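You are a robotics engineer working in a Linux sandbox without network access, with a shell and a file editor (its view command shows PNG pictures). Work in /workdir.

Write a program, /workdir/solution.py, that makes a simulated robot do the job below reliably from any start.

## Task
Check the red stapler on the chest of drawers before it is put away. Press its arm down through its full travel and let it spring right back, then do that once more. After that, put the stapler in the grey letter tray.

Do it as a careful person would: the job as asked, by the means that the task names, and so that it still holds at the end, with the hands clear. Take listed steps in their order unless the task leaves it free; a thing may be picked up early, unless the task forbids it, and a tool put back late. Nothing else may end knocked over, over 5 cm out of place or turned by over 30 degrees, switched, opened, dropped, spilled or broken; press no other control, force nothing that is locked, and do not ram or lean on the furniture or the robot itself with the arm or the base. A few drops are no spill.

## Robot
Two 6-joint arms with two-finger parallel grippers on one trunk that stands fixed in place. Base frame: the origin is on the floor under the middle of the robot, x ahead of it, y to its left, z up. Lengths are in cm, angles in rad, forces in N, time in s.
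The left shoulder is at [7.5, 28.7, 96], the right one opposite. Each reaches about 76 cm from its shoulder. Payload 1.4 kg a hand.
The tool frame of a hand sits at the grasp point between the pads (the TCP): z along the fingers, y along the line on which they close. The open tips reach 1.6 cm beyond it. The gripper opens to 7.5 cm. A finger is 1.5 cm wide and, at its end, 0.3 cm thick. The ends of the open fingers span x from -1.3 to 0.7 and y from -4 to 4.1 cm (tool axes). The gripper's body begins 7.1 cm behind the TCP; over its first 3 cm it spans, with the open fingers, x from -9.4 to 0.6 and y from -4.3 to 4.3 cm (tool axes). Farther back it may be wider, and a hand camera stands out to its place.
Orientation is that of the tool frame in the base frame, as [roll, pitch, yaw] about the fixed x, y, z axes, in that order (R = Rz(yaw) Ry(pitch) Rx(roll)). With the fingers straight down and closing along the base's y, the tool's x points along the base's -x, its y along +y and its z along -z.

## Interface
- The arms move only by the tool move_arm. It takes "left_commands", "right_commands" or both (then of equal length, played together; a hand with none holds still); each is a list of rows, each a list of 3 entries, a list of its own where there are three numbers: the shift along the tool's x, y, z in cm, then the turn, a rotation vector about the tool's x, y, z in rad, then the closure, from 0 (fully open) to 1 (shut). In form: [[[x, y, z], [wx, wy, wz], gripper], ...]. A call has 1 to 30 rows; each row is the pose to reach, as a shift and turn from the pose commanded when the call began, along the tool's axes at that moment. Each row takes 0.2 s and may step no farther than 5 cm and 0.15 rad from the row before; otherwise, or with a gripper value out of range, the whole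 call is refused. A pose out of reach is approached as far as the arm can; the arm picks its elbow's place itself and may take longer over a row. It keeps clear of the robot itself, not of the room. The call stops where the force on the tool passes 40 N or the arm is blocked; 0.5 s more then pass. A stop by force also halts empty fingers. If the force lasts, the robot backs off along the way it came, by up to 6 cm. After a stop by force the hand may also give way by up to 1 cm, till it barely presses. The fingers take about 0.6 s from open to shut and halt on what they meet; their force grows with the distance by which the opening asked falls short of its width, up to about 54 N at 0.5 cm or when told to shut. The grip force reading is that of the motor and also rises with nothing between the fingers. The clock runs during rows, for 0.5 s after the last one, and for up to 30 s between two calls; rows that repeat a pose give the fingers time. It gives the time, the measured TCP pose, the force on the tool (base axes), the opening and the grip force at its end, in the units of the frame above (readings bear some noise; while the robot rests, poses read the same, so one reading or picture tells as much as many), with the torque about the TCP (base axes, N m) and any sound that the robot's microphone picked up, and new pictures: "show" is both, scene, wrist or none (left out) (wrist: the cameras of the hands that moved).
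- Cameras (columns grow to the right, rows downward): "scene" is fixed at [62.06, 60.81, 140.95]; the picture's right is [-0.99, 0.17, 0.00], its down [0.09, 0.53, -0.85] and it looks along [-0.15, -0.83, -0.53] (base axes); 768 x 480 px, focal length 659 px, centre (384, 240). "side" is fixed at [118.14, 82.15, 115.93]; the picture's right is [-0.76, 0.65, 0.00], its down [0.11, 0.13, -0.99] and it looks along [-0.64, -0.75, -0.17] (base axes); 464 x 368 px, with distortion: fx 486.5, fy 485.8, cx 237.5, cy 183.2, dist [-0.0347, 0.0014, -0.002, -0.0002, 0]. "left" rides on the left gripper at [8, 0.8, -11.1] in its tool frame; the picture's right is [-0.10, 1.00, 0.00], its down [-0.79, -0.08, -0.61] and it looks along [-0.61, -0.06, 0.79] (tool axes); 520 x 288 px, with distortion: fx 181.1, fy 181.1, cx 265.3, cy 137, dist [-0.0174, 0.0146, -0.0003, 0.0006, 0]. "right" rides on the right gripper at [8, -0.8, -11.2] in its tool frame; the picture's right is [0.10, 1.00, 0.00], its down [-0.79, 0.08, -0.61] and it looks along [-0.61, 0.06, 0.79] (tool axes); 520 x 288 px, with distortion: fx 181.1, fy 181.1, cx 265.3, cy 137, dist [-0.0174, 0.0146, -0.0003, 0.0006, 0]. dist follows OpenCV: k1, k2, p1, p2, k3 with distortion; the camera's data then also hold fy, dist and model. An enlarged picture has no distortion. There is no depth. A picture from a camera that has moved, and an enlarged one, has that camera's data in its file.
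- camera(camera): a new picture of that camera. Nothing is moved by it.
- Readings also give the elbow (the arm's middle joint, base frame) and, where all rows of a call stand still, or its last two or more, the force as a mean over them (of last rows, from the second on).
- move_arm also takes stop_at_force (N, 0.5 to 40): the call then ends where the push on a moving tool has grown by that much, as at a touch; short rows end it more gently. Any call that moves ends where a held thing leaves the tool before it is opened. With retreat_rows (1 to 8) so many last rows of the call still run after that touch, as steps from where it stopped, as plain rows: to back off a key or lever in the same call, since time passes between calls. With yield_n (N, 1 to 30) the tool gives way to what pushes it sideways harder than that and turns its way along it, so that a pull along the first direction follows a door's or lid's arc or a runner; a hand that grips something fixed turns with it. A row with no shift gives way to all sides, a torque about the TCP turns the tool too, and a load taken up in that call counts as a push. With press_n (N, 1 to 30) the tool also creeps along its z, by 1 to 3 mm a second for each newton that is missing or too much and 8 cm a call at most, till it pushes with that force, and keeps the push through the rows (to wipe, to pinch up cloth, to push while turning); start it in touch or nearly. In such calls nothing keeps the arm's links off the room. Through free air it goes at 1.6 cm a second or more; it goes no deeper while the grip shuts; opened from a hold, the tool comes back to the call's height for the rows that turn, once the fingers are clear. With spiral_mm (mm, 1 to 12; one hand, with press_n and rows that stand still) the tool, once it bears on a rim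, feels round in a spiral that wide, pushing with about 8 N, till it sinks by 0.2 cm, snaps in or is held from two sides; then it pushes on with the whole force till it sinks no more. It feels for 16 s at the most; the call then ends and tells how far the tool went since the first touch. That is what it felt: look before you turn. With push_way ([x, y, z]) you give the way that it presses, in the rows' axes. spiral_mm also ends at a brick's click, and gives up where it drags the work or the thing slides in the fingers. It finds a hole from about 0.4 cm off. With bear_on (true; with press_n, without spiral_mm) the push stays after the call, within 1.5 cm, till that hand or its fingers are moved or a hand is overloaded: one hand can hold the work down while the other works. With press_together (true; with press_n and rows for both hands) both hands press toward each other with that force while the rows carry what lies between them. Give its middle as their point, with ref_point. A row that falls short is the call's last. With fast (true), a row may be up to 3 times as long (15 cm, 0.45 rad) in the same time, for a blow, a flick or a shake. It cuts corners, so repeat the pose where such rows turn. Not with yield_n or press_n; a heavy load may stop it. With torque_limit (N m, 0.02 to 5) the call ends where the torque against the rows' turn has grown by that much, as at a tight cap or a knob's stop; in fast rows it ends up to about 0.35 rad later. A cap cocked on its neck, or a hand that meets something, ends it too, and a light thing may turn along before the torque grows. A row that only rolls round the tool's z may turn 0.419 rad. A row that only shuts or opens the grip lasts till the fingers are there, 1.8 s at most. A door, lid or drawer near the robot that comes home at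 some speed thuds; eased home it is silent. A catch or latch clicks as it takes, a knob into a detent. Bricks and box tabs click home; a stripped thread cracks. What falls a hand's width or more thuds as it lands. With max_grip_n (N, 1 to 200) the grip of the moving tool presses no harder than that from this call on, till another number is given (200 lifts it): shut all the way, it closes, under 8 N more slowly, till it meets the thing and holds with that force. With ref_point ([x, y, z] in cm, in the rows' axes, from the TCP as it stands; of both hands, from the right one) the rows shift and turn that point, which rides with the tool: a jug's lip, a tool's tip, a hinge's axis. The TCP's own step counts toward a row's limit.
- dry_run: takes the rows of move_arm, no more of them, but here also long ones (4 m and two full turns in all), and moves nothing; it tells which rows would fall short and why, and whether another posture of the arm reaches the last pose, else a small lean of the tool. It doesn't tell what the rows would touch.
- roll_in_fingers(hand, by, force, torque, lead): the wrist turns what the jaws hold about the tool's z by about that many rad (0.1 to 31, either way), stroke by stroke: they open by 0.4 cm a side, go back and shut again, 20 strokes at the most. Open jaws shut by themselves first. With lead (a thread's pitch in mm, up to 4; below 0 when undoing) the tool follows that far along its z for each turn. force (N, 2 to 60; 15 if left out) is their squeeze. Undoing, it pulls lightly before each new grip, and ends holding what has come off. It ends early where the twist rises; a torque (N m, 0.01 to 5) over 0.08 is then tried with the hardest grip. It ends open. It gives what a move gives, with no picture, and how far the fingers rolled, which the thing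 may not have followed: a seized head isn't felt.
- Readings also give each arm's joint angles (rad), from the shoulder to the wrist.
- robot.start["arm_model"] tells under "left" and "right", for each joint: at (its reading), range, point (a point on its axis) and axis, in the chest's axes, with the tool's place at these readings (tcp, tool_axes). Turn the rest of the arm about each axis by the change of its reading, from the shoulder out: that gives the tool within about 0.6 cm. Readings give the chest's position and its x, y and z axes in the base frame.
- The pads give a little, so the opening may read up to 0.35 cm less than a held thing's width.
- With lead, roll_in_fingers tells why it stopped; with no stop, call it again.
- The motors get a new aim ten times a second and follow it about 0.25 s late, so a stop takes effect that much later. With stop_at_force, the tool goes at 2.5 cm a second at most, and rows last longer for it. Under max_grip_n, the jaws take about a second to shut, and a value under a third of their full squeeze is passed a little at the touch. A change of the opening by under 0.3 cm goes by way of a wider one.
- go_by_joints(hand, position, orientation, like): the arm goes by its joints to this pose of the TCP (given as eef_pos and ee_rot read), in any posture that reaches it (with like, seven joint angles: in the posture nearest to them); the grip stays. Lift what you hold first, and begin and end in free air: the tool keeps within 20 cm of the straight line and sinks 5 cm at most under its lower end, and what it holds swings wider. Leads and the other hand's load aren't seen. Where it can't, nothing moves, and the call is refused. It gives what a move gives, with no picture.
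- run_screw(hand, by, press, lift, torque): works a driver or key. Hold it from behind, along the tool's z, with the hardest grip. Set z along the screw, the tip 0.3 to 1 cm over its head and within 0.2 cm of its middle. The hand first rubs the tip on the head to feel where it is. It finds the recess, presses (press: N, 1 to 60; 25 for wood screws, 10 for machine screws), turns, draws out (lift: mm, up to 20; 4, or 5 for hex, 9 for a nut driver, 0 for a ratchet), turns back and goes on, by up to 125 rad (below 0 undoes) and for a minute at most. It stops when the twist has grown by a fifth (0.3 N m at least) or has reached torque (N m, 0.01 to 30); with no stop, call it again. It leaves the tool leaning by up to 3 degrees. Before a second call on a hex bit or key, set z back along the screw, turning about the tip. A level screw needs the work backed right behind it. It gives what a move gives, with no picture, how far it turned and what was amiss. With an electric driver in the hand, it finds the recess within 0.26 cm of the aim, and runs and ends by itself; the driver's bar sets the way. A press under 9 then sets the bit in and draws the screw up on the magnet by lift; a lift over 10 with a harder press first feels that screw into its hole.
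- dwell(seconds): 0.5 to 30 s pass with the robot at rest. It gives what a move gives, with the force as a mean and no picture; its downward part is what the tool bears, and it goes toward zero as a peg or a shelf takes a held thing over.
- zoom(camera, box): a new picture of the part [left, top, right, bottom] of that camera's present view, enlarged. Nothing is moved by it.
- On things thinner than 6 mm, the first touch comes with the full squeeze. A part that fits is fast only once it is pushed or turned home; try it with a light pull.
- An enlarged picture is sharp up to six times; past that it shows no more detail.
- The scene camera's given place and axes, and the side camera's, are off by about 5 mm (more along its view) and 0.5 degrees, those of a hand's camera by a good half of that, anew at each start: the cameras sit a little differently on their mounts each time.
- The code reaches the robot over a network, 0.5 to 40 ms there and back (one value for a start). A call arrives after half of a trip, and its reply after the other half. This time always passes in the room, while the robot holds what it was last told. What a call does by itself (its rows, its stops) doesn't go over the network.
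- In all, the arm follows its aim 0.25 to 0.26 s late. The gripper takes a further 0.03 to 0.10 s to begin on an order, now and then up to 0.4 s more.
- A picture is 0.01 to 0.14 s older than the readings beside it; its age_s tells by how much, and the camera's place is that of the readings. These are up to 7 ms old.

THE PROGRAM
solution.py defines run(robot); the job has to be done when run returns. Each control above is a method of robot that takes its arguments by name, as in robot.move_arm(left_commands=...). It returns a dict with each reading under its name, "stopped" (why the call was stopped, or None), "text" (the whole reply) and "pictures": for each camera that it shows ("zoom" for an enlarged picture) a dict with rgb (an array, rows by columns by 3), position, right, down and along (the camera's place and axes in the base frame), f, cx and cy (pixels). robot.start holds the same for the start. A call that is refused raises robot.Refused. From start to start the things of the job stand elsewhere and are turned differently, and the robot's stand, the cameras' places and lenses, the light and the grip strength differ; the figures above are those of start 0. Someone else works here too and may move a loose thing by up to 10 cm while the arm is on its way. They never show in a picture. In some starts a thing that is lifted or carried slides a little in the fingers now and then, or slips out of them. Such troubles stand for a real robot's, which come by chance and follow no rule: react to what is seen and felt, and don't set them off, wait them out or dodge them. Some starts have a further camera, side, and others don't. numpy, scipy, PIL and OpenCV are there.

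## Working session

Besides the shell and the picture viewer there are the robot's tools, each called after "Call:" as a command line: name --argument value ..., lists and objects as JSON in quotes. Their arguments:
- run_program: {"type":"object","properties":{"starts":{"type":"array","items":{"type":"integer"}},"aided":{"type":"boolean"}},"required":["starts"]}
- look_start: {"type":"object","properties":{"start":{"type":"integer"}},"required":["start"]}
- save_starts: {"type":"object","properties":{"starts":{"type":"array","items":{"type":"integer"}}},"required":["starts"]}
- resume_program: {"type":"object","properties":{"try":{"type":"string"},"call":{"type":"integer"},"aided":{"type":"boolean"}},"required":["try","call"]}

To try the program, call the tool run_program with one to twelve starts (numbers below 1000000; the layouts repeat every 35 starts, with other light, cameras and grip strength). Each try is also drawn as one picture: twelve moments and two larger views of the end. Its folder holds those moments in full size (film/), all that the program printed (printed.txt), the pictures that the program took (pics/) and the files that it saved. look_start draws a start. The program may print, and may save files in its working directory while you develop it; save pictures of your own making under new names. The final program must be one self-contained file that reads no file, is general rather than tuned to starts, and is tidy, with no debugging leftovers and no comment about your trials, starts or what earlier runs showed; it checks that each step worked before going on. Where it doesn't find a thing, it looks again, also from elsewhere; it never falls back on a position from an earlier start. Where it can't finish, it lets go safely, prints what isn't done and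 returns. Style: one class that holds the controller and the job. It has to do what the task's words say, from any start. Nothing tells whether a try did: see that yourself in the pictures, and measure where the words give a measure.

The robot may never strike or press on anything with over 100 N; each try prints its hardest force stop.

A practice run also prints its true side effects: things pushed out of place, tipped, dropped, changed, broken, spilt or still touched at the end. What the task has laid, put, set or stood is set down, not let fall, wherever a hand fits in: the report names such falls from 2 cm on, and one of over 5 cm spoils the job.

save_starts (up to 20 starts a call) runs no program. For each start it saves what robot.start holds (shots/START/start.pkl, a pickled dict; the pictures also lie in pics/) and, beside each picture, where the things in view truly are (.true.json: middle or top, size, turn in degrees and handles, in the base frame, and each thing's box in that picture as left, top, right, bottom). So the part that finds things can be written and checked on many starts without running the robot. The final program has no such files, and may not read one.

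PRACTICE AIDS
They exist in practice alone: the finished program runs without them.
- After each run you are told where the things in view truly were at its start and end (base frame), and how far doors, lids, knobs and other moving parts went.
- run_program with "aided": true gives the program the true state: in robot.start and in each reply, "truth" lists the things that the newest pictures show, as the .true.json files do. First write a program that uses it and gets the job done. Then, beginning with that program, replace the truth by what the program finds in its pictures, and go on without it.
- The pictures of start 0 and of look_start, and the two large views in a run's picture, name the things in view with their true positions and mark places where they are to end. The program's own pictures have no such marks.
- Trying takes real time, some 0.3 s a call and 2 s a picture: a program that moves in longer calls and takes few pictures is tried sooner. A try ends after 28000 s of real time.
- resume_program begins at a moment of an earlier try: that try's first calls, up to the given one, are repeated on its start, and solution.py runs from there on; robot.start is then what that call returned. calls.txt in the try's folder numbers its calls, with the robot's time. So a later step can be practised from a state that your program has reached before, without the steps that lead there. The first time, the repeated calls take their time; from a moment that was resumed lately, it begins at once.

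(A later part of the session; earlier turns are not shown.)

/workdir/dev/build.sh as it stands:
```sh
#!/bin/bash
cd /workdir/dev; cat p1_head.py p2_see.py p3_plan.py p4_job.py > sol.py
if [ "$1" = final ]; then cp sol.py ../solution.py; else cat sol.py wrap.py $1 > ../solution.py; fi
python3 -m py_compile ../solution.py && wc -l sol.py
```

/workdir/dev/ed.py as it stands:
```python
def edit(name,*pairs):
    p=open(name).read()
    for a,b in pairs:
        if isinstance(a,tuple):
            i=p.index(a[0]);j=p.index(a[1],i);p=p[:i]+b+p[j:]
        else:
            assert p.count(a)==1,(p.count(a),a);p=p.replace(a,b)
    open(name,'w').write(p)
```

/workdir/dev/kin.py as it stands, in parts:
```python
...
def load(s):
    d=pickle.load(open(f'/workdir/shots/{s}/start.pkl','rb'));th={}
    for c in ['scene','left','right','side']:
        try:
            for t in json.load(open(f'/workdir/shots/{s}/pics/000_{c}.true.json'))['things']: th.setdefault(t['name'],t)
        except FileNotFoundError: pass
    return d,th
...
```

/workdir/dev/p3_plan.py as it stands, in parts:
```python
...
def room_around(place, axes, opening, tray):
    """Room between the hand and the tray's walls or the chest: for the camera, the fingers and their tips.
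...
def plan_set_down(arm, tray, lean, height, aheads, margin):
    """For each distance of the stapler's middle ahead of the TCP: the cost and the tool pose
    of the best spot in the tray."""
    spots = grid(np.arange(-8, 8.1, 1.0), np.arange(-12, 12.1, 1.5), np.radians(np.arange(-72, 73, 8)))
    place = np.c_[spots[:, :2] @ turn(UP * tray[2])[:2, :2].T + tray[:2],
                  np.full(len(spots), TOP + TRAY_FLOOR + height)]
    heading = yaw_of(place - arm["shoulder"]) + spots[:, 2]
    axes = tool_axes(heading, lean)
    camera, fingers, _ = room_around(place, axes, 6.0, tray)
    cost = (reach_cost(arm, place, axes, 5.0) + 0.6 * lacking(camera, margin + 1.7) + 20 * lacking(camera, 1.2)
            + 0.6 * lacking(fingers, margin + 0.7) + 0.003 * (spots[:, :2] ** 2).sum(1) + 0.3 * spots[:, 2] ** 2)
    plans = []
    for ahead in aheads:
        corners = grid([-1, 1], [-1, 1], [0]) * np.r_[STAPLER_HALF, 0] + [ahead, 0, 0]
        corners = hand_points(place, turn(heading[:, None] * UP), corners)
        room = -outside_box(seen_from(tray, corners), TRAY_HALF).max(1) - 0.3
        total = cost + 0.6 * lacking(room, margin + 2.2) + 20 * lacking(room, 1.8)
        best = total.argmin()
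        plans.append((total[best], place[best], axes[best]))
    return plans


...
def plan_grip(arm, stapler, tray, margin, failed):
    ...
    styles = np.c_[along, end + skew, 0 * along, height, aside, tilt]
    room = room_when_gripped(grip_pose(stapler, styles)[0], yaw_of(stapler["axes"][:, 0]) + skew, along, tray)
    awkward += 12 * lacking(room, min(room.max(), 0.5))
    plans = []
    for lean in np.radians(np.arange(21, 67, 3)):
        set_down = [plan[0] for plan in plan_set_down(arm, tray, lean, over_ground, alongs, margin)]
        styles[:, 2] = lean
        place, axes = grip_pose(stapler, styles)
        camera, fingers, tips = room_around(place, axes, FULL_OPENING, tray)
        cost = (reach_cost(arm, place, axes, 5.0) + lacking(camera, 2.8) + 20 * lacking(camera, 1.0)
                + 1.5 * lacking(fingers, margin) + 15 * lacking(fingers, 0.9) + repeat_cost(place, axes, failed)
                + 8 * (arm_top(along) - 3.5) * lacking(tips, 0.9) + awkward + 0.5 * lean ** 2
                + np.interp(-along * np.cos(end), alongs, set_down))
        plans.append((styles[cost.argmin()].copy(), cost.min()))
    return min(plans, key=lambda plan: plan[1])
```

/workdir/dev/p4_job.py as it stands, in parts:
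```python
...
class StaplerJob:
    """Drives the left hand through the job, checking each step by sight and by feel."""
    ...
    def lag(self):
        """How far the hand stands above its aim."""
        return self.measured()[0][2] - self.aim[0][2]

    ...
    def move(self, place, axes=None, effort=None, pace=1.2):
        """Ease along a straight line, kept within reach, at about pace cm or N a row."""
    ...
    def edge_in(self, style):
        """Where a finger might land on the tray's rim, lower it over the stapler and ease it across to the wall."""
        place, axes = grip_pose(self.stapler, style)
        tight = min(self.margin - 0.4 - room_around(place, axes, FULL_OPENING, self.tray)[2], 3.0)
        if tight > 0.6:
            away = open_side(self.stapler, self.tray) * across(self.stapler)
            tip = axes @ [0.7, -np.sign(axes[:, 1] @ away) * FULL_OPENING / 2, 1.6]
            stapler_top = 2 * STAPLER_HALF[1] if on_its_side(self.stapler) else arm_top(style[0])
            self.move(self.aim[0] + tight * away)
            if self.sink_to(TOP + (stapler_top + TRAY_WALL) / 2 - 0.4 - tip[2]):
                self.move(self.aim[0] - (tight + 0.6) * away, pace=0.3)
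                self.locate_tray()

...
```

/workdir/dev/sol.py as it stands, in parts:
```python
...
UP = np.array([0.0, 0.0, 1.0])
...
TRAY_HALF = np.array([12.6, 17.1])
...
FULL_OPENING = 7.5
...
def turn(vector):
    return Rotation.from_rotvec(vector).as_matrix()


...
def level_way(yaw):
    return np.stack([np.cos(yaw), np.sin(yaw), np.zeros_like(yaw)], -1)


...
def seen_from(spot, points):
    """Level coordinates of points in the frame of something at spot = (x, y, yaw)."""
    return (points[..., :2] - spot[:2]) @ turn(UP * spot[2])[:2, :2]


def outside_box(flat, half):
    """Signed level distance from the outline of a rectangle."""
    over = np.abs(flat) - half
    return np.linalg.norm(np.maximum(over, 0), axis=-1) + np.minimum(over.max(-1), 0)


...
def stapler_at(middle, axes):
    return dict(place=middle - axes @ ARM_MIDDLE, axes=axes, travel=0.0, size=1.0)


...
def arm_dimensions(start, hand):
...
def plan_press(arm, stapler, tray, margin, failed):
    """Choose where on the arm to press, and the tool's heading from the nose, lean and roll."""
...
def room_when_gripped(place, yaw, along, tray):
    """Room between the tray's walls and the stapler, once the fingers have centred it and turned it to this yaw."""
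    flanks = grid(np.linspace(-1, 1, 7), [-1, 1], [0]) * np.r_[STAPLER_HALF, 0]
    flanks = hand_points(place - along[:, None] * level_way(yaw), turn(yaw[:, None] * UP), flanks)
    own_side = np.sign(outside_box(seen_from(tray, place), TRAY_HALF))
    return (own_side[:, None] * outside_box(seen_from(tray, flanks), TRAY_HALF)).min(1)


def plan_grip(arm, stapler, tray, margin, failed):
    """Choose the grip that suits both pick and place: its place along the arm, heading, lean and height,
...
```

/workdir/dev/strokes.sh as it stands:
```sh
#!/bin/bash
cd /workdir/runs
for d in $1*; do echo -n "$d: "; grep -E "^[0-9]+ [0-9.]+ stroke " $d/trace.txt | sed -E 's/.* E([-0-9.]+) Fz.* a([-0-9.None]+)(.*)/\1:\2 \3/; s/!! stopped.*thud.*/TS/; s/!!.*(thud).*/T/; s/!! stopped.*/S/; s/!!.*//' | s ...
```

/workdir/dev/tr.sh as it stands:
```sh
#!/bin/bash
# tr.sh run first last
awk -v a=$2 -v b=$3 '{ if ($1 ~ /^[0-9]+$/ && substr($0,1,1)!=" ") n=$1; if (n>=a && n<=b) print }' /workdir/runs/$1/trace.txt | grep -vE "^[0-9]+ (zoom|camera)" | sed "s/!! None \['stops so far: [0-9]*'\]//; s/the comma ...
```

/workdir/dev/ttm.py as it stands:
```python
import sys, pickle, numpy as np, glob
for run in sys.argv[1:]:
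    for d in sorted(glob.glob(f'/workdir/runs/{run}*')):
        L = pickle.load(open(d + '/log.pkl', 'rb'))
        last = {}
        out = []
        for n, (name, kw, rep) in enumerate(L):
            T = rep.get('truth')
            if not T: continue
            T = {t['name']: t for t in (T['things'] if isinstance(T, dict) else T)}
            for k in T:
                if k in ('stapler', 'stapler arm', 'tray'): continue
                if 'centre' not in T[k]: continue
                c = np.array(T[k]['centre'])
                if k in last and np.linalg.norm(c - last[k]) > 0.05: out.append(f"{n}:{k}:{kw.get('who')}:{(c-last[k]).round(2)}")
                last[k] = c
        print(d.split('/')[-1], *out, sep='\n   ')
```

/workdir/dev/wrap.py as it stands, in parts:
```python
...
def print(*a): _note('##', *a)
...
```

View /workdir/dev/pv.png

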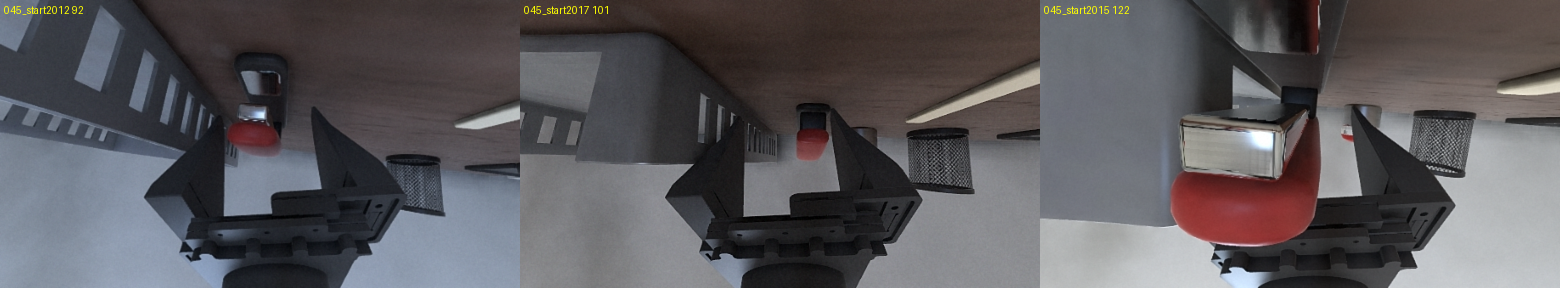

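```bash
cd /workdir/dev; python3 - <<'E'
from ed import edit
edit('p3_plan.py',
('''    plans = []
    for lean in np.radians(np.arange(21, 67, 3)):''','''    ahead = -along * np.cos(end)
    plans = []
    for lean in np.radians(np.arange(21, 67, 3)):'''),
('''        camera, fingers, tips = room_around(place, axes, FULL_OPENING, tray)
''','''        camera, fingers, tips = room_around(place, axes, FULL_OPENING, tray)
        if lean > 0.8:  # the camera comes down level with the stapler's near end
            camera = np.minimum(camera, ahead + 4.8)
'''),
('''                + np.interp(-along * np.cos(end), alongs, set_down))''','''                + np.interp(ahead, alongs, set_down))'''))
edit('p4_job.py',
('self.move(self.aim[0] - (tight + 0.6) * away, pace=0.3)','self.move(self.aim[0] + self.lag() * UP - (tight + 0.6) * away, pace=0.3)'))
E
cat > x_put.py <<'E'

# ==== practice only: skip the presses
StaplerJob.press_twice = lambda s: None
_run2 = run
def run(robot):
    robot.start['pictures'] = {c: robot.camera(camera=c)['pictures'][c] for c in ('scene', 'side')}
    _run2(robot)
E
./build.sh x_put.py
```

```text
1174 sol.py
```

Call:
resume_program --try "042_start302" --call 176 --aided true

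```text
start 302: the program ran to its end; ended at 373 s after 138 calls; force stops 0; side effects: none; picture: runs/046_start302/film.png
truly, at the start (base frame, cm): stapler arm middle [69.1, 1.8, 84.1], turned to -0.0 degrees (shut 0.0, open 9.0); stapler middle [69.2, 1.8, 81.6], turned 158.0 degrees; tray top [57.8, -15.4, 80.4], turned -135.0 degrees; letter tray middle [57.8, -15.4, 83.2], turned -135.0 degrees
truly, at the end (base frame, cm): stapler arm middle [50.0, -14.6, 82.2], turned to -0.0 degrees (shut 0.0, open 9.0); stapler middle [51.7, -12.8, 82.3], turned 141.0 degrees; tray top [56.7, -17.5, 80.4], turned -134.0 degrees; letter tray middle [56.7, -17.5, 83.2], turned -134.0 degrees
truly, parts that move: stapler arm turns from 0 (shut) to 9 (open) degrees: -0 at the start, -0 to 9 on the way, -0 at the end; top chest drawer slides from 0 (shut) to 343 (open) mm: 0 at the start, 0 to 0 on the way, 0 at the end; dial turns from 0 (shut) to 355 (open) degrees: 0 at the start, 0 to 0 on the way, 0 at the end; second chest drawer slides from 0 (shut) to 343 (open) mm: 0 at the start, 0 to 0 on the way, 0 at the end
## Done r0.77 h3.0/49 locate_tray@49 tray_stayed@49 r0.78 h4.1/54 h4.1/53 h3.1/47
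```

```bash
cd /workdir/dev; ./tr.sh 046_start302 10 125 165 | grep -E "choose|edge_in|sink_to|set_opening|comes_free|rest_on|still_held|carry" | sed 's/E0.0 //; s/ Fz [-0-9.]*//'; python3 ttm.py 046 | cut -c1-90; ./build.sh
```

```text
   > choose [-1.5   0.    0.79  2.55  1.2   0.35] 
28 245.9 edge_in<grip [64.81  2.74 87.01] e [-0.05  0.02  0.38] w 7.52 T[66.9, 0.6, 81.9] y160.0 t91 z79.9 a-0.0
29 247.6 sink_to<edge_in [64.79  2.77 84.95] e [-0.07  0.05  0.34] w 7.52 T[66.9, 0.6, 81.9] y160.0 t91 z79.9 a-0.0
30 249.9 edge_in<grip [64.66  2.23 85.01] e [0.38 1.02 0.05] w 7.48 T[66.9, 0.6, 81.9] y160.0 t91 z79.9 a-0.0
32 251.9 sink_to<grip [65.36  1.76 84.3 ] e [1.08 0.55 2.15] w 7.48 T[66.9, 0.6, 81.9] y160.0 t91 z79.9 a-0.0
33 253.8 sink_to<grip [65.75  1.51 82.67] e [1.47 0.3  2.93] w 7.52 T[66.9, 0.6, 81.9] y160.0 t91 z79.9 a-0.0
38 257.5 set_opening<grip [65.76  1.28 83.01] e [1.49 0.06 3.27] w 4.88 T[66.9, 0.6, 82.0] y157.0 t87 z80.0 a9.0 !! None ['heard: thud']
43 262.9 comes_free [64.48  1.59 83.91] e [ 0.21  0.37 -1.1 ] E-2.3 w 4.72 T[65.4, 1.0, 82.3] y158.0 t82 z79.9 a9.0
   > still_held True [0.85 3.03 0.92]
51 269.5 rest_on<put_back [65.47  1.33 83.45] e [-0.29  0.05  0.42] w 4.72 T[66.4, 0.4, 82.1] y156.0 t81 z79.9 a9.0
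52 270.8 rest_on<put_back [65.46  1.44 83.39] e [-0.29  0.15  0.36] E0.9 w 4.72 T[66.4, 0.4, 82.1] y156.0 t81 z79.9 a9.0
   > rest_on True 
53 272.3 set_opening<let_go [65.47  1.39 83.44] e [-0.28  0.1   0.41] E0.9 w 7.44 T[66.3, -0.2, 81.9] y160.0 t91 z79.9 a-0.0
   > choose [-1.5   0.    0.73  2.55  0.8   0.35] 
84 315.2 edge_in<grip [64.29  1.4  86.84] e [-0.13  0.11  0.03] w 7.44 T[66.3, -0.2, 81.9] y160.0 t91 z79.9 a-0.0
85 316.9 sink_to<edge_in [64.47  1.39 85.61] e [0.05 0.09 0.62] w 7.44 T[66.3, -0.2, 81.9] y160.0 t91 z79.9 a-0.0
86 318.1 sink_to<edge_in [64.4   1.45 84.9 ] e [-0.    0.14  0.5 ] w 7.44 T[66.3, -0.2, 81.9] y160.0 t91 z79.9 a-0.0
87 320.2 edge_in<grip [64.19  0.95 84.98] e [0.32 1.   0.08] w 7.4 T[66.3, -0.2, 81.9] y160.0 t91 z79.9 a-0.0
89 322.2 sink_to<grip [64.85  0.46 83.93] e [0.98 0.52 1.83] w 7.4 T[66.3, -0.2, 81.9] y160.0 t91 z79.9 a-0.0
90 323.9 sink_to<grip [65.3   0.32 82.72] e [1.45 0.36 2.65] w 7.4 T[66.3, -0.2, 81.9] y160.0 t91 z79.9 a-0.0
95 327.6 set_opening<grip [65.24 -0.12 83.05] e [ 1.41 -0.09  2.98] w 4.84 T[66.1, -0.6, 82.0] y157.0 t87 z80.0 a9.0 !! None ['heard: thud']
100 332.9 comes_free [63.92  0.36 84.12] e [ 0.09  0.39 -0.94] E-2.3 w 4.76 T[64.5, -0.1, 82.5] y158.0 t85 z79.9 a9.0
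   > still_held True [0.94 4.15 0.91]
107 338.1 lift_clear<carry [60.33  1.88 93.78] e [ 0.32  0.29 -1.14] E-2.3 w 4.76 T[60.9, 1.4, 92.2] y158.0 t85 z89.5 a9.0
   > still_held True [0.93 4.12 1.07]
112 343.6 move_over<carry [ 50.39 -12.13  93.63] e [-0.06  0.62 -1.33] E-2.3 w 4.72 T[51.2, -12.8, 92.4] y136.0 t104 z89.6 a9.0
   > still_held True [0.81 3.08 0.61]
119 349.4 carry [ 50.21 -12.39  86.15] e [-0.24  0.36  0.68] E-2.3 w 4.72 T[51.0, -12.8, 84.9] y136.0 t104 z82.6 a9.0
   > still_held True [0.81 3.08 0.61]
125 354.2 rest_on<carry [ 50.27 -12.49  83.91] e [-0.14  0.22  0.43] w 4.72 T[51.2, -13.0, 82.8] y136.0 t104 z80.5 a9.0
046_start302
   30:letter tray:['edge_in', 'grip']:[ 0.  -0.1  0. ]
   32:letter tray:['sink_to', 'grip']:[ 0.  -0.2  0. ]
   33:letter tray:['sink_to', 'grip']:[-0.4 -0.8  0. ]
   53:letter tray:['set_opening', 'let_go']:[-0.1 -0.2  0. ]
   87:letter tray:['edge_in', 'grip']:[ 0.  -0.1  0. ]
   89:letter tray:['sink_to', 'grip']:[-0.1 -0.3  0. ]
   90:letter tray:['sink_to', 'grip']:[-0.4 -0.4  0. ]
   107:letter tray:['lift_clear', 'carry']:[-0.1  0.   0. ]
1174 sol.py
```

Call:
run_program --starts '[2016,2020]' --aided true

```text
start 2016: the program ran to its end; ended at 110 s after 107 calls; force stops 0; side effects: none; picture: runs/047_start2016/film.png
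truly, at the start (base frame, cm): stapler arm middle [62.1, 10.4, 84.1], turned to -0.0 degrees (shut 0.0, open 9.0); stapler middle [62.2, 10.3, 81.6], turned 119.0 degrees; tray top [50.0, -9.4, 80.4], turned -135.0 degrees; letter tray middle [50.0, -9.4, 83.2], turned -135.0 degrees; cream paper creaser middle [65.4, 18.3, 80.3], turned 138.0 degrees
truly, at the end (base frame, cm): stapler arm middle [51.8, -9.8, 84.5], turned to -0.0 degrees (shut 0.0, open 9.0); stapler middle [51.9, -9.9, 82.0], turned 132.0 degrees; tray top [50.0, -9.4, 80.4], turned -135.0 degrees; letter tray middle [50.0, -9.4, 83.2], turned -135.0 degrees; cream paper creaser middle [65.4, 18.3, 80.3], turned 138.0 degrees
truly, parts that move: stapler arm turns from 0 (shut) to 9 (open) degrees: -0 at the start, -0 to 9 on the way, -0 at the end; top chest drawer slides from 0 (shut) to 343 (open) mm: 0 at the start, 0 to 0 on the way, 0 at the end; dial turns from 0 (shut) to 355 (open) degrees: 0 at the start, 0 to 0 on the way, 0 at the end; second chest drawer slides from 0 (shut) to 343 (open) mm: 0 at the start, 0 to 0 on the way, 0 at the end
## Done P P r0.93 h3.3/48

start 2020: the program ran to its end; ended at 109 s after 106 calls; force stops 0; side effects: none; picture: runs/047_start2020/film.png
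truly, at the start (base frame, cm): stapler arm middle [57.6, 13.7, 84.1], turned to -0.0 degrees (shut 0.0, open 9.0); stapler middle [57.6, 13.9, 81.6], turned -62.0 degrees; tray top [49.6, -11.3, 80.4], turned -154.0 degrees; letter tray middle [49.6, -11.3, 83.2], turned -154.0 degrees; cream paper creaser middle [66.0, 19.6, 80.3], turned 138.0 degrees
truly, at the end (base frame, cm): stapler arm middle [50.6, -12.4, 84.5], turned to -0.0 degrees (shut 0.0, open 9.0); stapler middle [50.5, -12.4, 82.0], turned -35.0 degrees; tray top [49.7, -11.4, 80.4], turned -154.0 degrees; letter tray middle [49.7, -11.4, 83.2], turned -154.0 degrees; cream paper creaser middle [66.0, 19.6, 80.3], turned 138.0 degrees
truly, parts that move: stapler arm turns from 0 (shut) to 9 (open) degrees: -0 at the start, -0 to 9 on the way, -0 at the end; top chest drawer slides from 0 (shut) to 343 (open) mm: 0 at the start, 0 to 0 on the way, 0 at the end; dial turns from 0 (shut) to 355 (open) degrees: 0 at the start, 0 to 0 on the way, 0 at the end; second chest drawer slides from 0 (shut) to 343 (open) mm: 0 at the start, 0 to 0 on the way, 0 at the end
## Done P P r0.94 h3.4/45
```

```bash
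cd /workdir/dev; grep -v press_twice x_put.py > x_res.py; ./build.sh x_res.py
```

```text
1174 sol.py
```

Call:
resume_program --try "044_start2016" --call 23 --aided true

```text
start 2016: the program ran to its end; ended at 171 s after 129 calls; force stops 0; side effects: none; picture: runs/048_start2016/film.png
truly, at the start (base frame, cm): stapler arm middle [62.1, 10.4, 84.1], turned to -0.0 degrees (shut 0.0, open 9.0); stapler middle [62.2, 10.3, 81.6], turned 119.0 degrees; tray top [50.0, -9.4, 80.4], turned -135.0 degrees; letter tray middle [50.0, -9.4, 83.2], turned -135.0 degrees; cream paper creaser middle [65.4, 18.3, 80.3], turned 138.0 degrees
truly, at the end (base frame, cm): stapler arm middle [53.7, -11.3, 84.5], turned to -0.0 degrees (shut 0.0, open 9.0); stapler middle [53.8, -11.4, 82.0], turned 141.0 degrees; tray top [50.0, -9.4, 80.4], turned -135.0 degrees; letter tray middle [50.0, -9.4, 83.2], turned -135.0 degrees; cream paper creaser middle [65.4, 18.3, 80.3], turned 138.0 degrees
truly, parts that move: stapler arm turns from 0 (shut) to 9 (open) degrees: -0 at the start, -0 to 9 on the way, -0 at the end; top chest drawer slides from 0 (shut) to 343 (open) mm: 0 at the start, 0 to 0 on the way, 0 at the end; dial turns from 0 (shut) to 355 (open) degrees: 0 at the start, 0 to 0 on the way, 0 at the end; second chest drawer slides from 0 (shut) to 343 (open) mm: 0 at the start, 0 to 0 on the way, 0 at the end
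## Done look_closely@20 P P r0.91 h3.1/51
```

Call:
resume_program --try "044_start2020" --call 29 --aided true

```text
start 2020: the program ran to its end; ended at 146 s after 112 calls; force stops 0; side effects: none; picture: runs/049_start2020/film.png
truly, at the start (base frame, cm): stapler arm middle [57.6, 13.7, 84.1], turned to -0.0 degrees (shut 0.0, open 9.0); stapler middle [57.6, 13.9, 81.6], turned -62.0 degrees; tray top [49.6, -11.3, 80.4], turned -154.0 degrees; letter tray middle [49.6, -11.3, 83.2], turned -154.0 degrees; cream paper creaser middle [66.0, 19.6, 80.3], turned 138.0 degrees
truly, at the end (base frame, cm): stapler arm middle [54.0, -15.7, 84.5], turned to -0.0 degrees (shut 0.0, open 9.0); stapler middle [53.9, -15.6, 82.0], turned -40.0 degrees; tray top [49.5, -11.6, 80.4], turned -153.0 degrees; letter tray middle [49.5, -11.6, 83.2], turned -153.0 degrees; cream paper creaser middle [66.0, 19.6, 80.3], turned 138.0 degrees
truly, parts that move: stapler arm turns from 0 (shut) to 9 (open) degrees: -0 at the start, -0 to 9 on the way, -0 at the end; top chest drawer slides from 0 (shut) to 343 (open) mm: 0 at the start, 0 to 0 on the way, 0 at the end; dial turns from 0 (shut) to 355 (open) degrees: 0 at the start, 0 to 0 on the way, 0 at the end; second chest drawer slides from 0 (shut) to 343 (open) mm: 0 at the start, 0 to 0 on the way, 0 at the end
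## Done P P r0.77 h4.4/54
```

```bash
cd /workdir/dev; ./strokes.sh 048; ./strokes.sh 049; ./build.sh; cat > tmc.py <<'E'
from kin import *
from sol import *
from multiprocessing import Pool
import glob
def one(k):
    rng=np.random.default_rng(k); s=k%35
    d,th=load(s);arm=arm_dimensions(d,'left');t=th['letter tray'];tray=np.r_[t['centre'][:2],np.radians(t['yaw'])]
    c0=np.array(th['stapler']['centre']); yaw=np.radians(th['stapler']['yaw'])+np.pi
    while True:
        c=c0+rng.uniform(4,10)*level_way(rng.uniform(0,6.3))
        if room_when_gripped(c[None],np.array([yaw]),np.zeros(1),tray)[0]>0.5 and outside_box(seen_from(tray,c),TRAY_HALF)>0: break
    st=stapler_at(np.r_[c[:2],84.2],turn(UP*yaw))
    return s,np.linalg.norm((c-arm['shoulder'])[:2]),plan_press(arm,st,tray,1.8,[])[1],plan_grip(arm,st,tray,1.8,[])[1],np.linalg.norm((c0-arm['shoulder'])[:2])
with Pool() as P: R=np.array(P.map(one,range(280)))
print('unmoved distance',R[:,4].min().round(),R[:,4].max().round())
for lo,hi in ((0,62),(62,66),(66,70),(70,73),(73,76),(76,90)):
    r=R[(R[:,1]>=lo)&(R[:,1]<hi)]
    if len(r): print(lo,hi,len(r),'press',np.percentile(r[:,2],[50,90,100]).round(),'grip',np.percentile(r[:,3],[50,90,100]).round())
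out=[]
for f in sorted(glob.glob('/workdir/runs/0[2-4]*/trace.txt')):
    import re
    T=[(np.array(eval(m.group(1))),float(m.group(0).split()[1])) for m in re.finditer(r'w \S+ T(\[[^\]]*\])',open(f).read().split('> grip True')[0])]
    if T and np.linalg.norm(T[0][0]-T[-1][0])>3: out.append((round(np.linalg.norm(T[-1][0][:2]-[7.5,28.7])),round(np.linalg.norm(T[0][0][:2]-[7.5,28.7]))))
print(len(out),sorted(out)[-12:])
E
OMP_NUM_THREADS=1 OPENBLAS_NUM_THREADS=1 python3 tmc.py
```

```text
048_start2016: 4.8:8.9T 5.0:9.0 | 4.8:8.4T 5.0:9.0 | 
049_start2020: 4.8:9.0T 5.0:9.0 | 4.8:9.0T 5.0:9.0 | 
1174 sol.py
unmoved distance 53.0 69.0
0 62 130 press [0. 1. 1.] grip [ 1.  3. 89.]
62 66 72 press [1. 1. 2.] grip [ 2.  5. 26.]
66 70 41 press [1. 3. 5.] grip [ 3. 16. 76.]
70 73 23 press [1. 6. 7.] grip [ 8. 19. 41.]
73 76 13 press [ 9. 21. 29.] grip [ 19.  47. 111.]
76 90 1 press [3. 3. 3.] grip [100. 100. 100.]
22 [(62, 55), (63, 58), (64, 56), (64, 58), (65, 58), (65, 59), (65, 59), (67, 58), (67, 62), (68, 58), (70, 62), (71, 62)]
```

Call:
run_program --starts '[2024,2025,2026,2027,2028,2029,2030,2031,2032,2033,2034,2035]' --aided true

```text
start 2024: the program ran to its end; ended at 126 s after 141 calls; force stops 0; side effects: none; picture: runs/050_start2024/film.png
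truly, at the start (base frame, cm): stapler arm middle [59.2, 10.3, 84.1], turned to -0.0 degrees (shut 0.0, open 9.0); stapler middle [59.0, 10.4, 81.6], turned -32.0 degrees; tray top [55.3, -17.1, 80.4], turned 45.0 degrees; letter tray middle [55.3, -17.1, 83.2], turned 45.0 degrees; cream paper creaser middle [66.2, 19.4, 80.3], turned 138.0 degrees
truly, at the end (base frame, cm): stapler arm middle [49.6, -13.4, 84.5], turned to -0.0 degrees (shut 0.0, open 9.0); stapler middle [49.5, -13.3, 82.0], turned -45.0 degrees; tray top [55.5, -17.3, 80.4], turned 45.0 degrees; letter tray middle [55.5, -17.3, 83.2], turned 45.0 degrees; cream paper creaser middle [66.2, 19.4, 80.3], turned 138.0 degrees
truly, parts that move: stapler arm turns from 0 (shut) to 9 (open) degrees: -0 at the start, -0 to 9 on the way, -0 at the end; top chest drawer slides from 0 (shut) to 343 (open) mm: 0 at the start, 0 to 0 on the way, 0 at the end; dial turns from 0 (shut) to 355 (open) degrees: 0 at the start, 0 to 0 on the way, 0 at the end; second chest drawer slides from 0 (shut) to 343 (open) mm: 0 at the start, 0 to 0 on the way, 0 at the end
## Done stapler_stayed@10 look_closely@27 stapler_stayed@38 P P r0.90 h4.3/53 h4.1/46

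start 2025: the program ran to its end; ended at 123 s after 116 calls; force stops 0; side effects: none; picture: runs/050_start2025/film.png
truly, at the start (base frame, cm): stapler arm middle [70.4, 8.1, 84.1], turned to -0.0 degrees (shut 0.0, open 9.0); stapler middle [70.3, 8.1, 81.6], turned -2.0 degrees; tray top [65.0, -13.0, 80.4], turned 108.0 degrees; letter tray middle [65.0, -13.0, 83.2], turned 108.0 degrees; rubber stamp middle [63.3, 42.0, 83.9], turned -90.0 degrees; sponge middle [61.0, 62.0, 81.6]
truly, at the end (base frame, cm): stapler arm middle [56.1, -14.0, 84.5], turned to -0.0 degrees (shut 0.0, open 9.0); stapler middle [56.1, -13.9, 82.0], turned -71.0 degrees; tray top [65.2, -13.4, 80.4], turned 109.0 degrees; rubber stamp middle [63.3, 42.0, 83.9], turned -90.0 degrees; sponge middle [61.0, 62.0, 81.6]
truly, parts that move: stapler arm turns from 0 (shut) to 9 (open) degrees: -0 at the start, -0 to 9 on the way, -0 at the end; top chest drawer slides from 0 (shut) to 343 (open) mm: 0 at the start, 0 to 0 on the way, 0 at the end; dial turns from 0 (shut) to 355 (open) degrees: 0 at the start, 0 to 0 on the way, 0 at the end; second chest drawer slides from 0 (shut) to 343 (open) mm: 0 at the start, 0 to 0 on the way, 0 at the end
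## Done P P r0.85 h3.8/52 STOP@102

start 2026: the program ran to its end; ended at 106 s after 105 calls; force stops 0; side effects: none; picture: runs/050_start2026/film.png
truly, at the start (base frame, cm): stapler arm middle [59.5, 4.6, 84.1], turned to -0.0 degrees (shut 0.0, open 9.0); stapler middle [59.5, 4.7, 81.6], turned -56.0 degrees; tray top [56.0, -17.5, 80.4], turned -135.0 degrees; letter tray middle [56.0, -17.5, 83.2], turned -135.0 degrees
truly, at the end (base frame, cm): stapler arm middle [50.3, -14.4, 84.5], turned to -0.0 degrees (shut 0.0, open 9.0); stapler middle [50.2, -14.3, 82.0], turned -46.0 degrees; tray top [56.2, -17.7, 80.4], turned -135.0 degrees; letter tray middle [56.2, -17.7, 83.2], turned -135.0 degrees
truly, parts that move: stapler arm turns from 0 (shut) to 9 (open) degrees: -0 at the start, -0 to 9 on the way, -0 at the end; top chest drawer slides from 0 (shut) to 343 (open) mm: 0 at the start, 0 to 0 on the way, 0 at the end; dial turns from 0 (shut) to 355 (open) degrees: 0 at the start, 0 to 0 on the way, 0 at the end; second chest drawer slides from 0 (shut) to 343 (open) mm: 0 at the start, 0 to 0 on the way, 0 at the end
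## Done P P r0.69 h3.7/39

start 2027: the program ran to its end; ended at 108 s after 106 calls; force stops 0; side effects: none; picture: runs/050_start2027/film.png
truly, at the start (base frame, cm): stapler arm middle [63.9, 13.5, 84.1], turned to -0.0 degrees (shut 0.0, open 9.0); stapler middle [63.9, 13.6, 81.6], turned -67.0 degrees; tray top [61.2, -11.7, 80.4], turned -135.0 degrees; letter tray middle [61.2, -11.7, 83.2], turned -135.0 degrees
truly, at the end (base frame, cm): stapler arm middle [55.7, -7.8, 84.5], turned to -0.0 degrees (shut 0.0, open 9.0); stapler middle [55.6, -7.7, 82.0], turned -51.0 degrees; tray top [61.2, -11.7, 80.4], turned -135.0 degrees; letter tray middle [61.2, -11.7, 83.2], turned -135.0 degrees
truly, parts that move: stapler arm turns from 0 (shut) to 9 (open) degrees: -0 at the start, -0 to 9 on the way, -0 at the end; top chest drawer slides from 0 (shut) to 343 (open) mm: 0 at the start, 0 to 0 on the way, 0 at the end; dial turns from 0 (shut) to 355 (open) degrees: 0 at the start, 0 to 0 on the way, 0 at the end; second chest drawer slides from 0 (shut) to 343 (open) mm: 0 at the start, 0 to 0 on the way, 0 at the end
## Done P P r0.93 h3.5/45

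start 2028: the program ran to its end; ended at 235 s after 237 calls; force stops 0; side effects: none; picture: runs/050_start2028/film.png
truly, at the start (base frame, cm): stapler arm middle [67.8, 7.7, 84.1], turned to -0.0 degrees (shut 0.0, open 9.0); stapler middle [67.7, 7.8, 81.6], turned -52.0 degrees; tray top [54.0, -8.1, 80.4], turned -123.0 degrees; letter tray middle [54.0, -8.1, 83.2], turned -123.0 degrees
truly, at the end (base frame, cm): stapler arm middle [52.6, -8.1, 84.5], turned to -0.0 degrees (shut 0.0, open 9.0); stapler middle [52.5, -7.9, 82.0], turned -65.0 degrees; tray top [54.0, -8.3, 80.4], turned -123.0 degrees; letter tray middle [54.0, -8.3, 83.2], turned -123.0 degrees; cream paper creaser middle [69.7, 15.9, 80.3], turned 138.0 degrees
truly, parts that move: stapler arm turns from 0 (shut) to 9 (open) degrees: -0 at the start, -0 to 9 on the way, -0 at the end; dial turns from 0 (shut) to 355 (open) degrees: 0 at the start, 0 to 0 on the way, 0 at the end; top chest drawer slides from 0 (shut) to 343 (open) mm: 0 at the start, 0 to 0 on the way, 0 at the end; second chest drawer slides from 0 (shut) to 343 (open) mm: 0 at the start, 0 to 0 on the way, 0 at the end
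## Done P P r0.95 h3.8/49 still_held@81 look_closely@110 r0.91 h3.3/39 still_held@160 r0.93 h3.4/39 STOP@77 STOP@156

start 2029: the program ran to its end; ended at 112 s after 107 calls; force stops 0; side effects: none; picture: runs/050_start2029/film.png
truly, at the start (base frame, cm): stapler arm middle [57.3, 12.4, 84.1], turned to -0.0 degrees (shut 0.0, open 9.0); stapler middle [57.3, 12.2, 81.6], turned 117.0 degrees; tray top [51.0, -8.6, 80.4], turned -135.0 degrees; letter tray middle [51.0, -8.6, 83.2], turned -135.0 degrees
truly, at the end (base frame, cm): stapler arm middle [53.0, -10.1, 84.5], turned to -0.0 degrees (shut 0.0, open 9.0); stapler middle [53.1, -10.1, 82.0], turned 148.0 degrees; tray top [51.0, -8.6, 80.4], turned -135.0 degrees; letter tray middle [51.0, -8.6, 83.2], turned -135.0 degrees
truly, parts that move: stapler arm turns from 0 (shut) to 9 (open) degrees: -0 at the start, -0 to 9 on the way, -0 at the end; top chest drawer slides from 0 (shut) to 343 (open) mm: 0 at the start, 0 to 0 on the way, 0 at the end; dial turns from 0 (shut) to 355 (open) degrees: 0 at the start, 0 to 0 on the way, 0 at the end; second chest drawer slides from 0 (shut) to 343 (open) mm: 0 at the start, 0 to 0 on the way, 0 at the end
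## Done P P r0.93 h3.3/49

start 2030: the program ran to its end; ended at 175 s after 173 calls; force stops 0; side effects: none; picture: runs/050_start2030/film.png
truly, at the start (base frame, cm): stapler arm middle [65.8, 1.5, 84.1], turned to -0.0 degrees (shut 0.0, open 9.0); stapler middle [65.9, 1.4, 81.6], turned 150.0 degrees; tray top [45.5, -8.5, 80.4], turned -132.0 degrees; letter tray middle [45.5, -8.5, 83.2], turned -132.0 degrees; cream paper creaser middle [65.5, 11.3, 80.3], turned 138.0 degrees
truly, at the end (base frame, cm): stapler arm middle [49.6, -10.6, 84.5], turned to -0.0 degrees (shut 0.0, open 9.0); stapler middle [49.7, -10.7, 82.0], turned 139.0 degrees; tray top [45.5, -8.5, 80.4], turned -132.0 degrees; letter tray middle [45.5, -8.5, 83.2], turned -132.0 degrees; cream paper creaser middle [65.5, 11.3, 80.3], turned 138.0 degrees
truly, parts that move: stapler arm turns from 0 (shut) to 9 (open) degrees: -0 at the start, -0 to 9 on the way, -0 at the end; top chest drawer slides from 0 (shut) to 343 (open) mm: 0 at the start, 0 to 0 on the way, 0 at the end; dial turns from 0 (shut) to 355 (open) degrees: 0 at the start, 0 to 0 on the way, 0 at the end; second chest drawer slides from 0 (shut) to 343 (open) mm: 0 at the start, 0 to 0 on the way, 0 at the end
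## Done P P r0.95 ~ h4.9/48 still_held@97 r0.95 h3.4/49 STOP@93

start 2031: the program ran to its end; ended at 138 s after 145 calls; force stops 0; side effects: none; picture: runs/050_start2031/film.png
truly, at the start (base frame, cm): stapler arm middle [63.0, 10.5, 84.1], turned to -0.0 degrees (shut 0.0, open 9.0); stapler middle [62.9, 10.6, 81.6], turned -47.0 degrees; tray top [46.4, -4.1, 80.4], turned 69.0 degrees; letter tray middle [46.4, -4.1, 83.2], turned 69.0 degrees; cream paper creaser middle [68.5, 17.1, 80.3], turned 138.0 degrees
truly, at the end (base frame, cm): stapler arm middle [46.4, -3.5, 84.5], turned to -0.0 degrees (shut 0.0, open 9.0); stapler middle [46.3, -3.4, 82.0], turned -49.0 degrees; tray top [46.5, -4.2, 80.4], turned 69.0 degrees; letter tray middle [46.5, -4.2, 83.2], turned 69.0 degrees; cream paper creaser middle [68.5, 17.1, 80.3], turned 138.0 degrees
truly, parts that move: stapler arm turns from 0 (shut) to 9 (open) degrees: -0 at the start, -0 to 9 on the way, -0 at the end; dial turns from 0 (shut) to 355 (open) degrees: 0 at the start, 0 to 0 on the way, 0 at the end; top chest drawer slides from 0 (shut) to 343 (open) mm: 0 at the start, 0 to 0 on the way, 0 at the end; second chest drawer slides from 0 (shut) to 343 (open) mm: 0 at the start, 0 to 0 on the way, 0 at the end
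## Done P stroke@34 look_closely@38 P P r0.91 h3.2/33

start 2032: the program ran to its end; ended at 102 s after 106 calls; force stops 0; side effects: none; picture: runs/050_start2032/film.png
truly, at the start (base frame, cm): stapler arm middle [55.8, 3.4, 84.1], turned to -0.0 degrees (shut 0.0, open 9.0); stapler middle [55.7, 3.5, 81.6], turned -41.0 degrees; tray top [46.7, -12.7, 80.4], turned -135.0 degrees; letter tray middle [46.7, -12.7, 83.2], turned -135.0 degrees; cream paper creaser middle [62.2, 15.1, 80.3], turned 138.0 degrees
truly, at the end (base frame, cm): stapler arm middle [46.8, -15.6, 84.5], turned to -0.0 degrees (shut 0.0, open 9.0); stapler middle [46.7, -15.4, 82.0], turned -65.0 degrees; tray top [46.8, -12.8, 80.4], turned -135.0 degrees; letter tray middle [46.8, -12.8, 83.2], turned -135.0 degrees; cream paper creaser middle [62.2, 15.1, 80.3], turned 138.0 degrees
truly, parts that move: stapler arm turns from 0 (shut) to 9 (open) degrees: -0 at the start, -0 to 9 on the way, -0 at the end; dial turns from 0 (shut) to 355 (open) degrees: 0 at the start, 0 to 0 on the way, 0 at the end; top chest drawer slides from 0 (shut) to 343 (open) mm: 0 at the start, 0 to 0 on the way, 0 at the end; second chest drawer slides from 0 (shut) to 343 (open) mm: 0 at the start, 0 to 0 on the way, 0 at the end
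## Done P P r0.72 h4.3/46

start 2033: the program ran to its end; ended at 122 s after 112 calls; force stops 0; side effects: none; picture: runs/050_start2033/film.png
truly, at the start (base frame, cm): stapler arm middle [67.8, 9.4, 84.1], turned to -0.0 degrees (shut 0.0, open 9.0); stapler middle [67.9, 9.3, 81.6], turned 133.0 degrees; tray top [50.3, -8.2, 80.4], turned -39.0 degrees; letter tray middle [50.3, -8.2, 83.2], turned -39.0 degrees
truly, at the end (base frame, cm): stapler arm middle [50.9, -10.4, 84.5], turned to -0.0 degrees (shut 0.0, open 9.0); stapler middle [50.9, -10.5, 82.0], turned 97.0 degrees; tray top [50.4, -8.2, 80.4], turned -39.0 degrees; letter tray middle [50.4, -8.2, 83.2], turned -39.0 degrees
truly, parts that move: stapler arm turns from 0 (shut) to 9 (open) degrees: -0 at the start, -0 to 9 on the way, -0 at the end; top chest drawer slides from 0 (shut) to 343 (open) mm: 0 at the start, 0 to 0 on the way, 0 at the end; dial turns from 0 (shut) to 355 (open) degrees: 0 at the start, 0 to 0 on the way, 0 at the end; second chest drawer slides from 0 (shut) to 343 (open) mm: 0 at the start, 0 to 0 on the way, 0 at the end
## Done P P r0.91 h3.2/52

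start 2034: the program ran to its end; ended at 121 s after 112 calls; force stops 0; side effects: none; picture: runs/050_start2034/film.png
truly, at the start (base frame, cm): stapler arm middle [64.4, 0.0, 84.1], turned to -0.0 degrees (shut 0.0, open 9.0); stapler middle [64.5, -0.1, 81.6], turned 135.0 degrees; tray top [48.0, -9.1, 80.4], turned -138.0 degrees; letter tray middle [48.0, -9.1, 83.2], turned -138.0 degrees; cream paper creaser middle [62.7, 15.6, 80.3], turned 138.0 degrees
truly, at the end (base frame, cm): stapler arm middle [51.6, -11.7, 84.5], turned to -0.0 degrees (shut 0.0, open 9.0); stapler middle [51.7, -11.7, 82.0], turned 161.0 degrees; tray top [48.0, -9.1, 80.4], turned -138.0 degrees; letter tray middle [48.0, -9.1, 83.2], turned -138.0 degrees; cream paper creaser middle [62.7, 15.6, 80.3], turned 138.0 degrees
truly, parts that move: stapler arm turns from 0 (shut) to 9 (open) degrees: -0 at the start, -0 to 9 on the way, -0 at the end; dial turns from 0 (shut) to 355 (open) degrees: 0 at the start, 0 to 0 on the way, 0 at the end; top chest drawer slides from 0 (shut) to 343 (open) mm: 0 at the start, 0 to 0 on the way, 0 at the end; second chest drawer slides from 0 (shut) to 343 (open) mm: 0 at the start, 0 to 0 on the way, 0 at the end
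## Done P P r0.77 h3.9/52

start 2035: the program ran to its end; ended at 112 s after 108 calls; force stops 0; side effects: none; picture: runs/050_start2035/film.png
truly, at the start (base frame, cm): stapler arm middle [62.7, 5.2, 84.1], turned to -0.0 degrees (shut 0.0, open 9.0); stapler middle [62.8, 5.1, 81.6], turned 140.0 degrees; tray top [51.7, -12.1, 80.4], turned -130.0 degrees; letter tray middle [51.7, -12.1, 83.2], turned -130.0 degrees
truly, at the end (base frame, cm): stapler arm middle [53.1, -12.2, 84.5], turned to -0.0 degrees (shut 0.0, open 9.0); stapler middle [53.2, -12.3, 82.0], turned 133.0 degrees; tray top [51.7, -12.1, 80.4], turned -130.0 degrees; letter tray middle [51.7, -12.1, 83.2], turned -130.0 degrees; cream paper creaser middle [65.8, 11.6, 80.3], turned 138.0 degrees
truly, parts that move: stapler arm turns from 0 (shut) to 9 (open) degrees: -0 at the start, -0 to 9 on the way, -0 at the end; top chest drawer slides from 0 (shut) to 343 (open) mm: 0 at the start, 0 to 0 on the way, 0 at the end; dial turns from 0 (shut) to 355 (open) degrees: 0 at the start, 0 to 0 on the way, 0 at the end; second chest drawer slides from 0 (shut) to 343 (open) mm: 0 at the start, 0 to 0 on the way, 0 at the end
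## Done P P r0.96 h3.5/49
```

```bash
cd /workdir/dev; ./strokes.sh 050; ./tr.sh 050_start2025 96 108 330 | grep -v hand | cut -c1-330; ./tr.sh 050_start2031 28 38 130; ./build.sh final; cp ../solution.py final_v6.py; awk 'length>120' ../solution.py; python3 -m pyflakes ../solution.py 2>&1 | head
```

```text
050_start2024: 4.8:9.0T 5.0:9.0 | 4.8:9.0T 5.0:9.0 | 
050_start2025: 4.8:9.0T 5.0:9.0 | 4.8:9.0T 5.0:9.0 | 
050_start2026: 4.8:9.0T 5.0:9.0 | 4.8:9.0T 5.0:9.0 | 
050_start2027: 4.8:9.0T 5.0:9.0 | 4.8:8.8T 5.0:9.0 | 
050_start2028: 4.8:9.0T 5.0:9.0 | 4.8:9.0T 5.0:9.0 | 
050_start2029: 4.8:9.0T 5.0:9.0 | 4.8:9.0T 5.0:9.0 | 
050_start2030: 4.8:8.9T 5.0:9.0 | 4.8:8.3T 5.0:9.0 | 
050_start2031: 4.8:1.0 5.0:3.0 | 4.8:8.4 5.0:8.9T 5.6:9.0 | 4.8:9.0T 5.0:9.0 | 
050_start2032: 4.8:9.0T 5.0:9.0 | 4.8:9.0T 5.0:9.0 | 
050_start2033: 4.8:9.0T 5.0:9.0 | 4.8:8.8T 5.0:9.0 | 
050_start2034: 4.8:8.7T 5.0:9.0 | 4.8:9.0T 5.0:8.8 | 
050_start2035: 4.8:8.3 5.0:8.8T 5.6:9.0 | 4.8:7.3 5.0:9.0T 5.6:9.0 | 
   > still_held True [0.9  3.78 2.88]
100 97.0 rest_on<carry [ 55.53 -11.71  86.02] e [ 0.37 -0.05  1.84] E0.0 Fz 3.4 w 3.51 T[56.1, -14.1, 83.3] y-71.0 t10 z80.3 a-0.0
101 98.1 rest_on<carry [ 55.6  -11.85  85.87] e [ 0.41 -0.17  1.73] E0.9 Fz 3.2 w 3.51 T[56.2, -14.2, 83.2] y-71.0 t10 z80.3 a-0.0
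   > rest_on True 
103 102.2 let_go [ 54.83 -11.23  88.72] e [-0.89  0.52 -4.28] E0.0 Fz -2.5 w 6.22 T[56.1, -13.9, 82.0] y-71.0 t0 z80.4 a-0.0
104 104.1 travel<seen_in_tray [52.07 -9.2  95.42] e [-0.42  0.35 -3.58] E0.0 Fz -0.6 w 6.22 T[56.1, -13.9, 82.0] y-71.0 t0 z80.4 a-0.0
105 104.9 regain_command<travel [52.56 -9.58 99.9 ] e   Fz -3.8 w 6.22 T[56.1, -13.9, 82.0] y-71.0 t0 z80.4 a-0.0
106 108.2 travel<seen_in_tray [44.46 -4.08 98.44] e [ 0.2  -0.01 -0.56] E0.0 Fz 0.5 w 6.22 T[56.1, -13.9, 82.0] y-71.0 t0 z80.4 a-0.0
107 111.2 travel<seen_in_tray [47.25 -6.61 94.98] e [0.03 0.09 0.48] E0.0 Fz -1.5 w 6.22 T[56.1, -13.9, 82.0] y-71.0 t0 z80.4 a-0.0
28 27.5 stroke [57.98 14.17 83.97] e [-1.37  0.14 -1.36] E4.8 Fz 1.9 w 0.0 T[61.2, 15.5, 81.6] y-43.0 t0 z80.0 a1.0
29 28.7 stroke [57.78 14.2  83.52] e [-1.69  0.29 -1.55] E5.0 Fz 3.1 w 0.0 T[61.2, 15.5, 81.6] y-43.0 t0 z80.0 a3.0
32 31.1 stroke [59.63 13.65 90.91] e [ 0.09 -0.19  0.14] E0.0 Fz 1.6 w 0.0 T[61.2, 15.5, 81.6] y-43.0 t0 z80.0 a-0.0
   > stroke False 
   hand [62.38 13.85 84.09] d[-0.8   4.04 -0.11] [-0.9 -2.7  3.4] c37 e0.82 f0.98 v0.81
   > look_closely False [-0.23  0.98  0.8 ] [ 0.6 -1.8 -0.9]
1174 sol.py
python3.13: No module named pyflakes
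```

```bash
cd /workdir/runs; grep -E "^(93|94|102) " 050_start2025/trace.txt | cut -c1-420; grep -l "set_opening<let_go.*stopped" 0*/trace.txt | tr '\n' ' '; cat ../dev/rest.sh; ../dev/rest.sh 050 | cut -c1-150
```

```text
93 camera scene locate_tray<tray_stayed T[55.3, -12.3, 92.7] y-69.0 t13 z89.4 a-0.0
94 92.3 carry [ 55.19 -11.28  86.54] e [-0.02  0.43  0.37] E-2.3 Fz -1.7 w 3.51 T[55.6, -13.6, 83.6] y-71.0 t12 z80.5 a-0.0
102 99.8 set_opening<let_go [ 55.72 -11.75  86.06] e [ 0.52 -0.07  1.92] E0.9 Fz 0.5 w 6.22 T[56.1, -13.9, 82.0] y-71.0 t0 z80.4 a-0.0 !! None ["left hand out of reach, approached as far as the arm can: row 1 (row 1: the arm can't take that pose from this posture; short by 0.0 cm and 0.052 rad)"]
#!/bin/bash
cd /workdir/runs
for d in "$@"; do for e in $d*; do echo -n "${e#*start}:"; grep -E "rest_on<carry" $e/trace.txt | head -6 | sed -E 's/.* ([-0-9.]+) *\] E([-0-9.]+) Fz.*, ([0-9.]+)\] y.* t([0-9]+) z.*/\1@\3t\4/; s/.* ([-0-9.]+) *\] E.*/\1/' | tr '\n' ' '; echo; done; done | sort -t: -k2 -n -r
2025:1.84@83.3t10 1.73@83.2t10 
2024:0.6@82.5t7 0.52@82.5t7 
2032:0.55@82.3t6 0.54@82.3t6 
2029:0.55@82.1t2 0.42@82.0t2 
2031:0.46@82.2t1 0.36@82.1t1 
2028:0.4@82.1t1 0.29@82.1t1 
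2026:0.28@82.1t2 0.15@82.1t2 
2035:0.25@82.1t1 0.07@82.0t0 
2027:0.22@82.1t1 0.13@82.1t1 
2033:0.13@82.0t1 0.08@82.0t1 
2030:0.12@82.1t1 -0.04@82.0t1 
2034:-0.03@82.2t3 -0.11@82.1t3 
```

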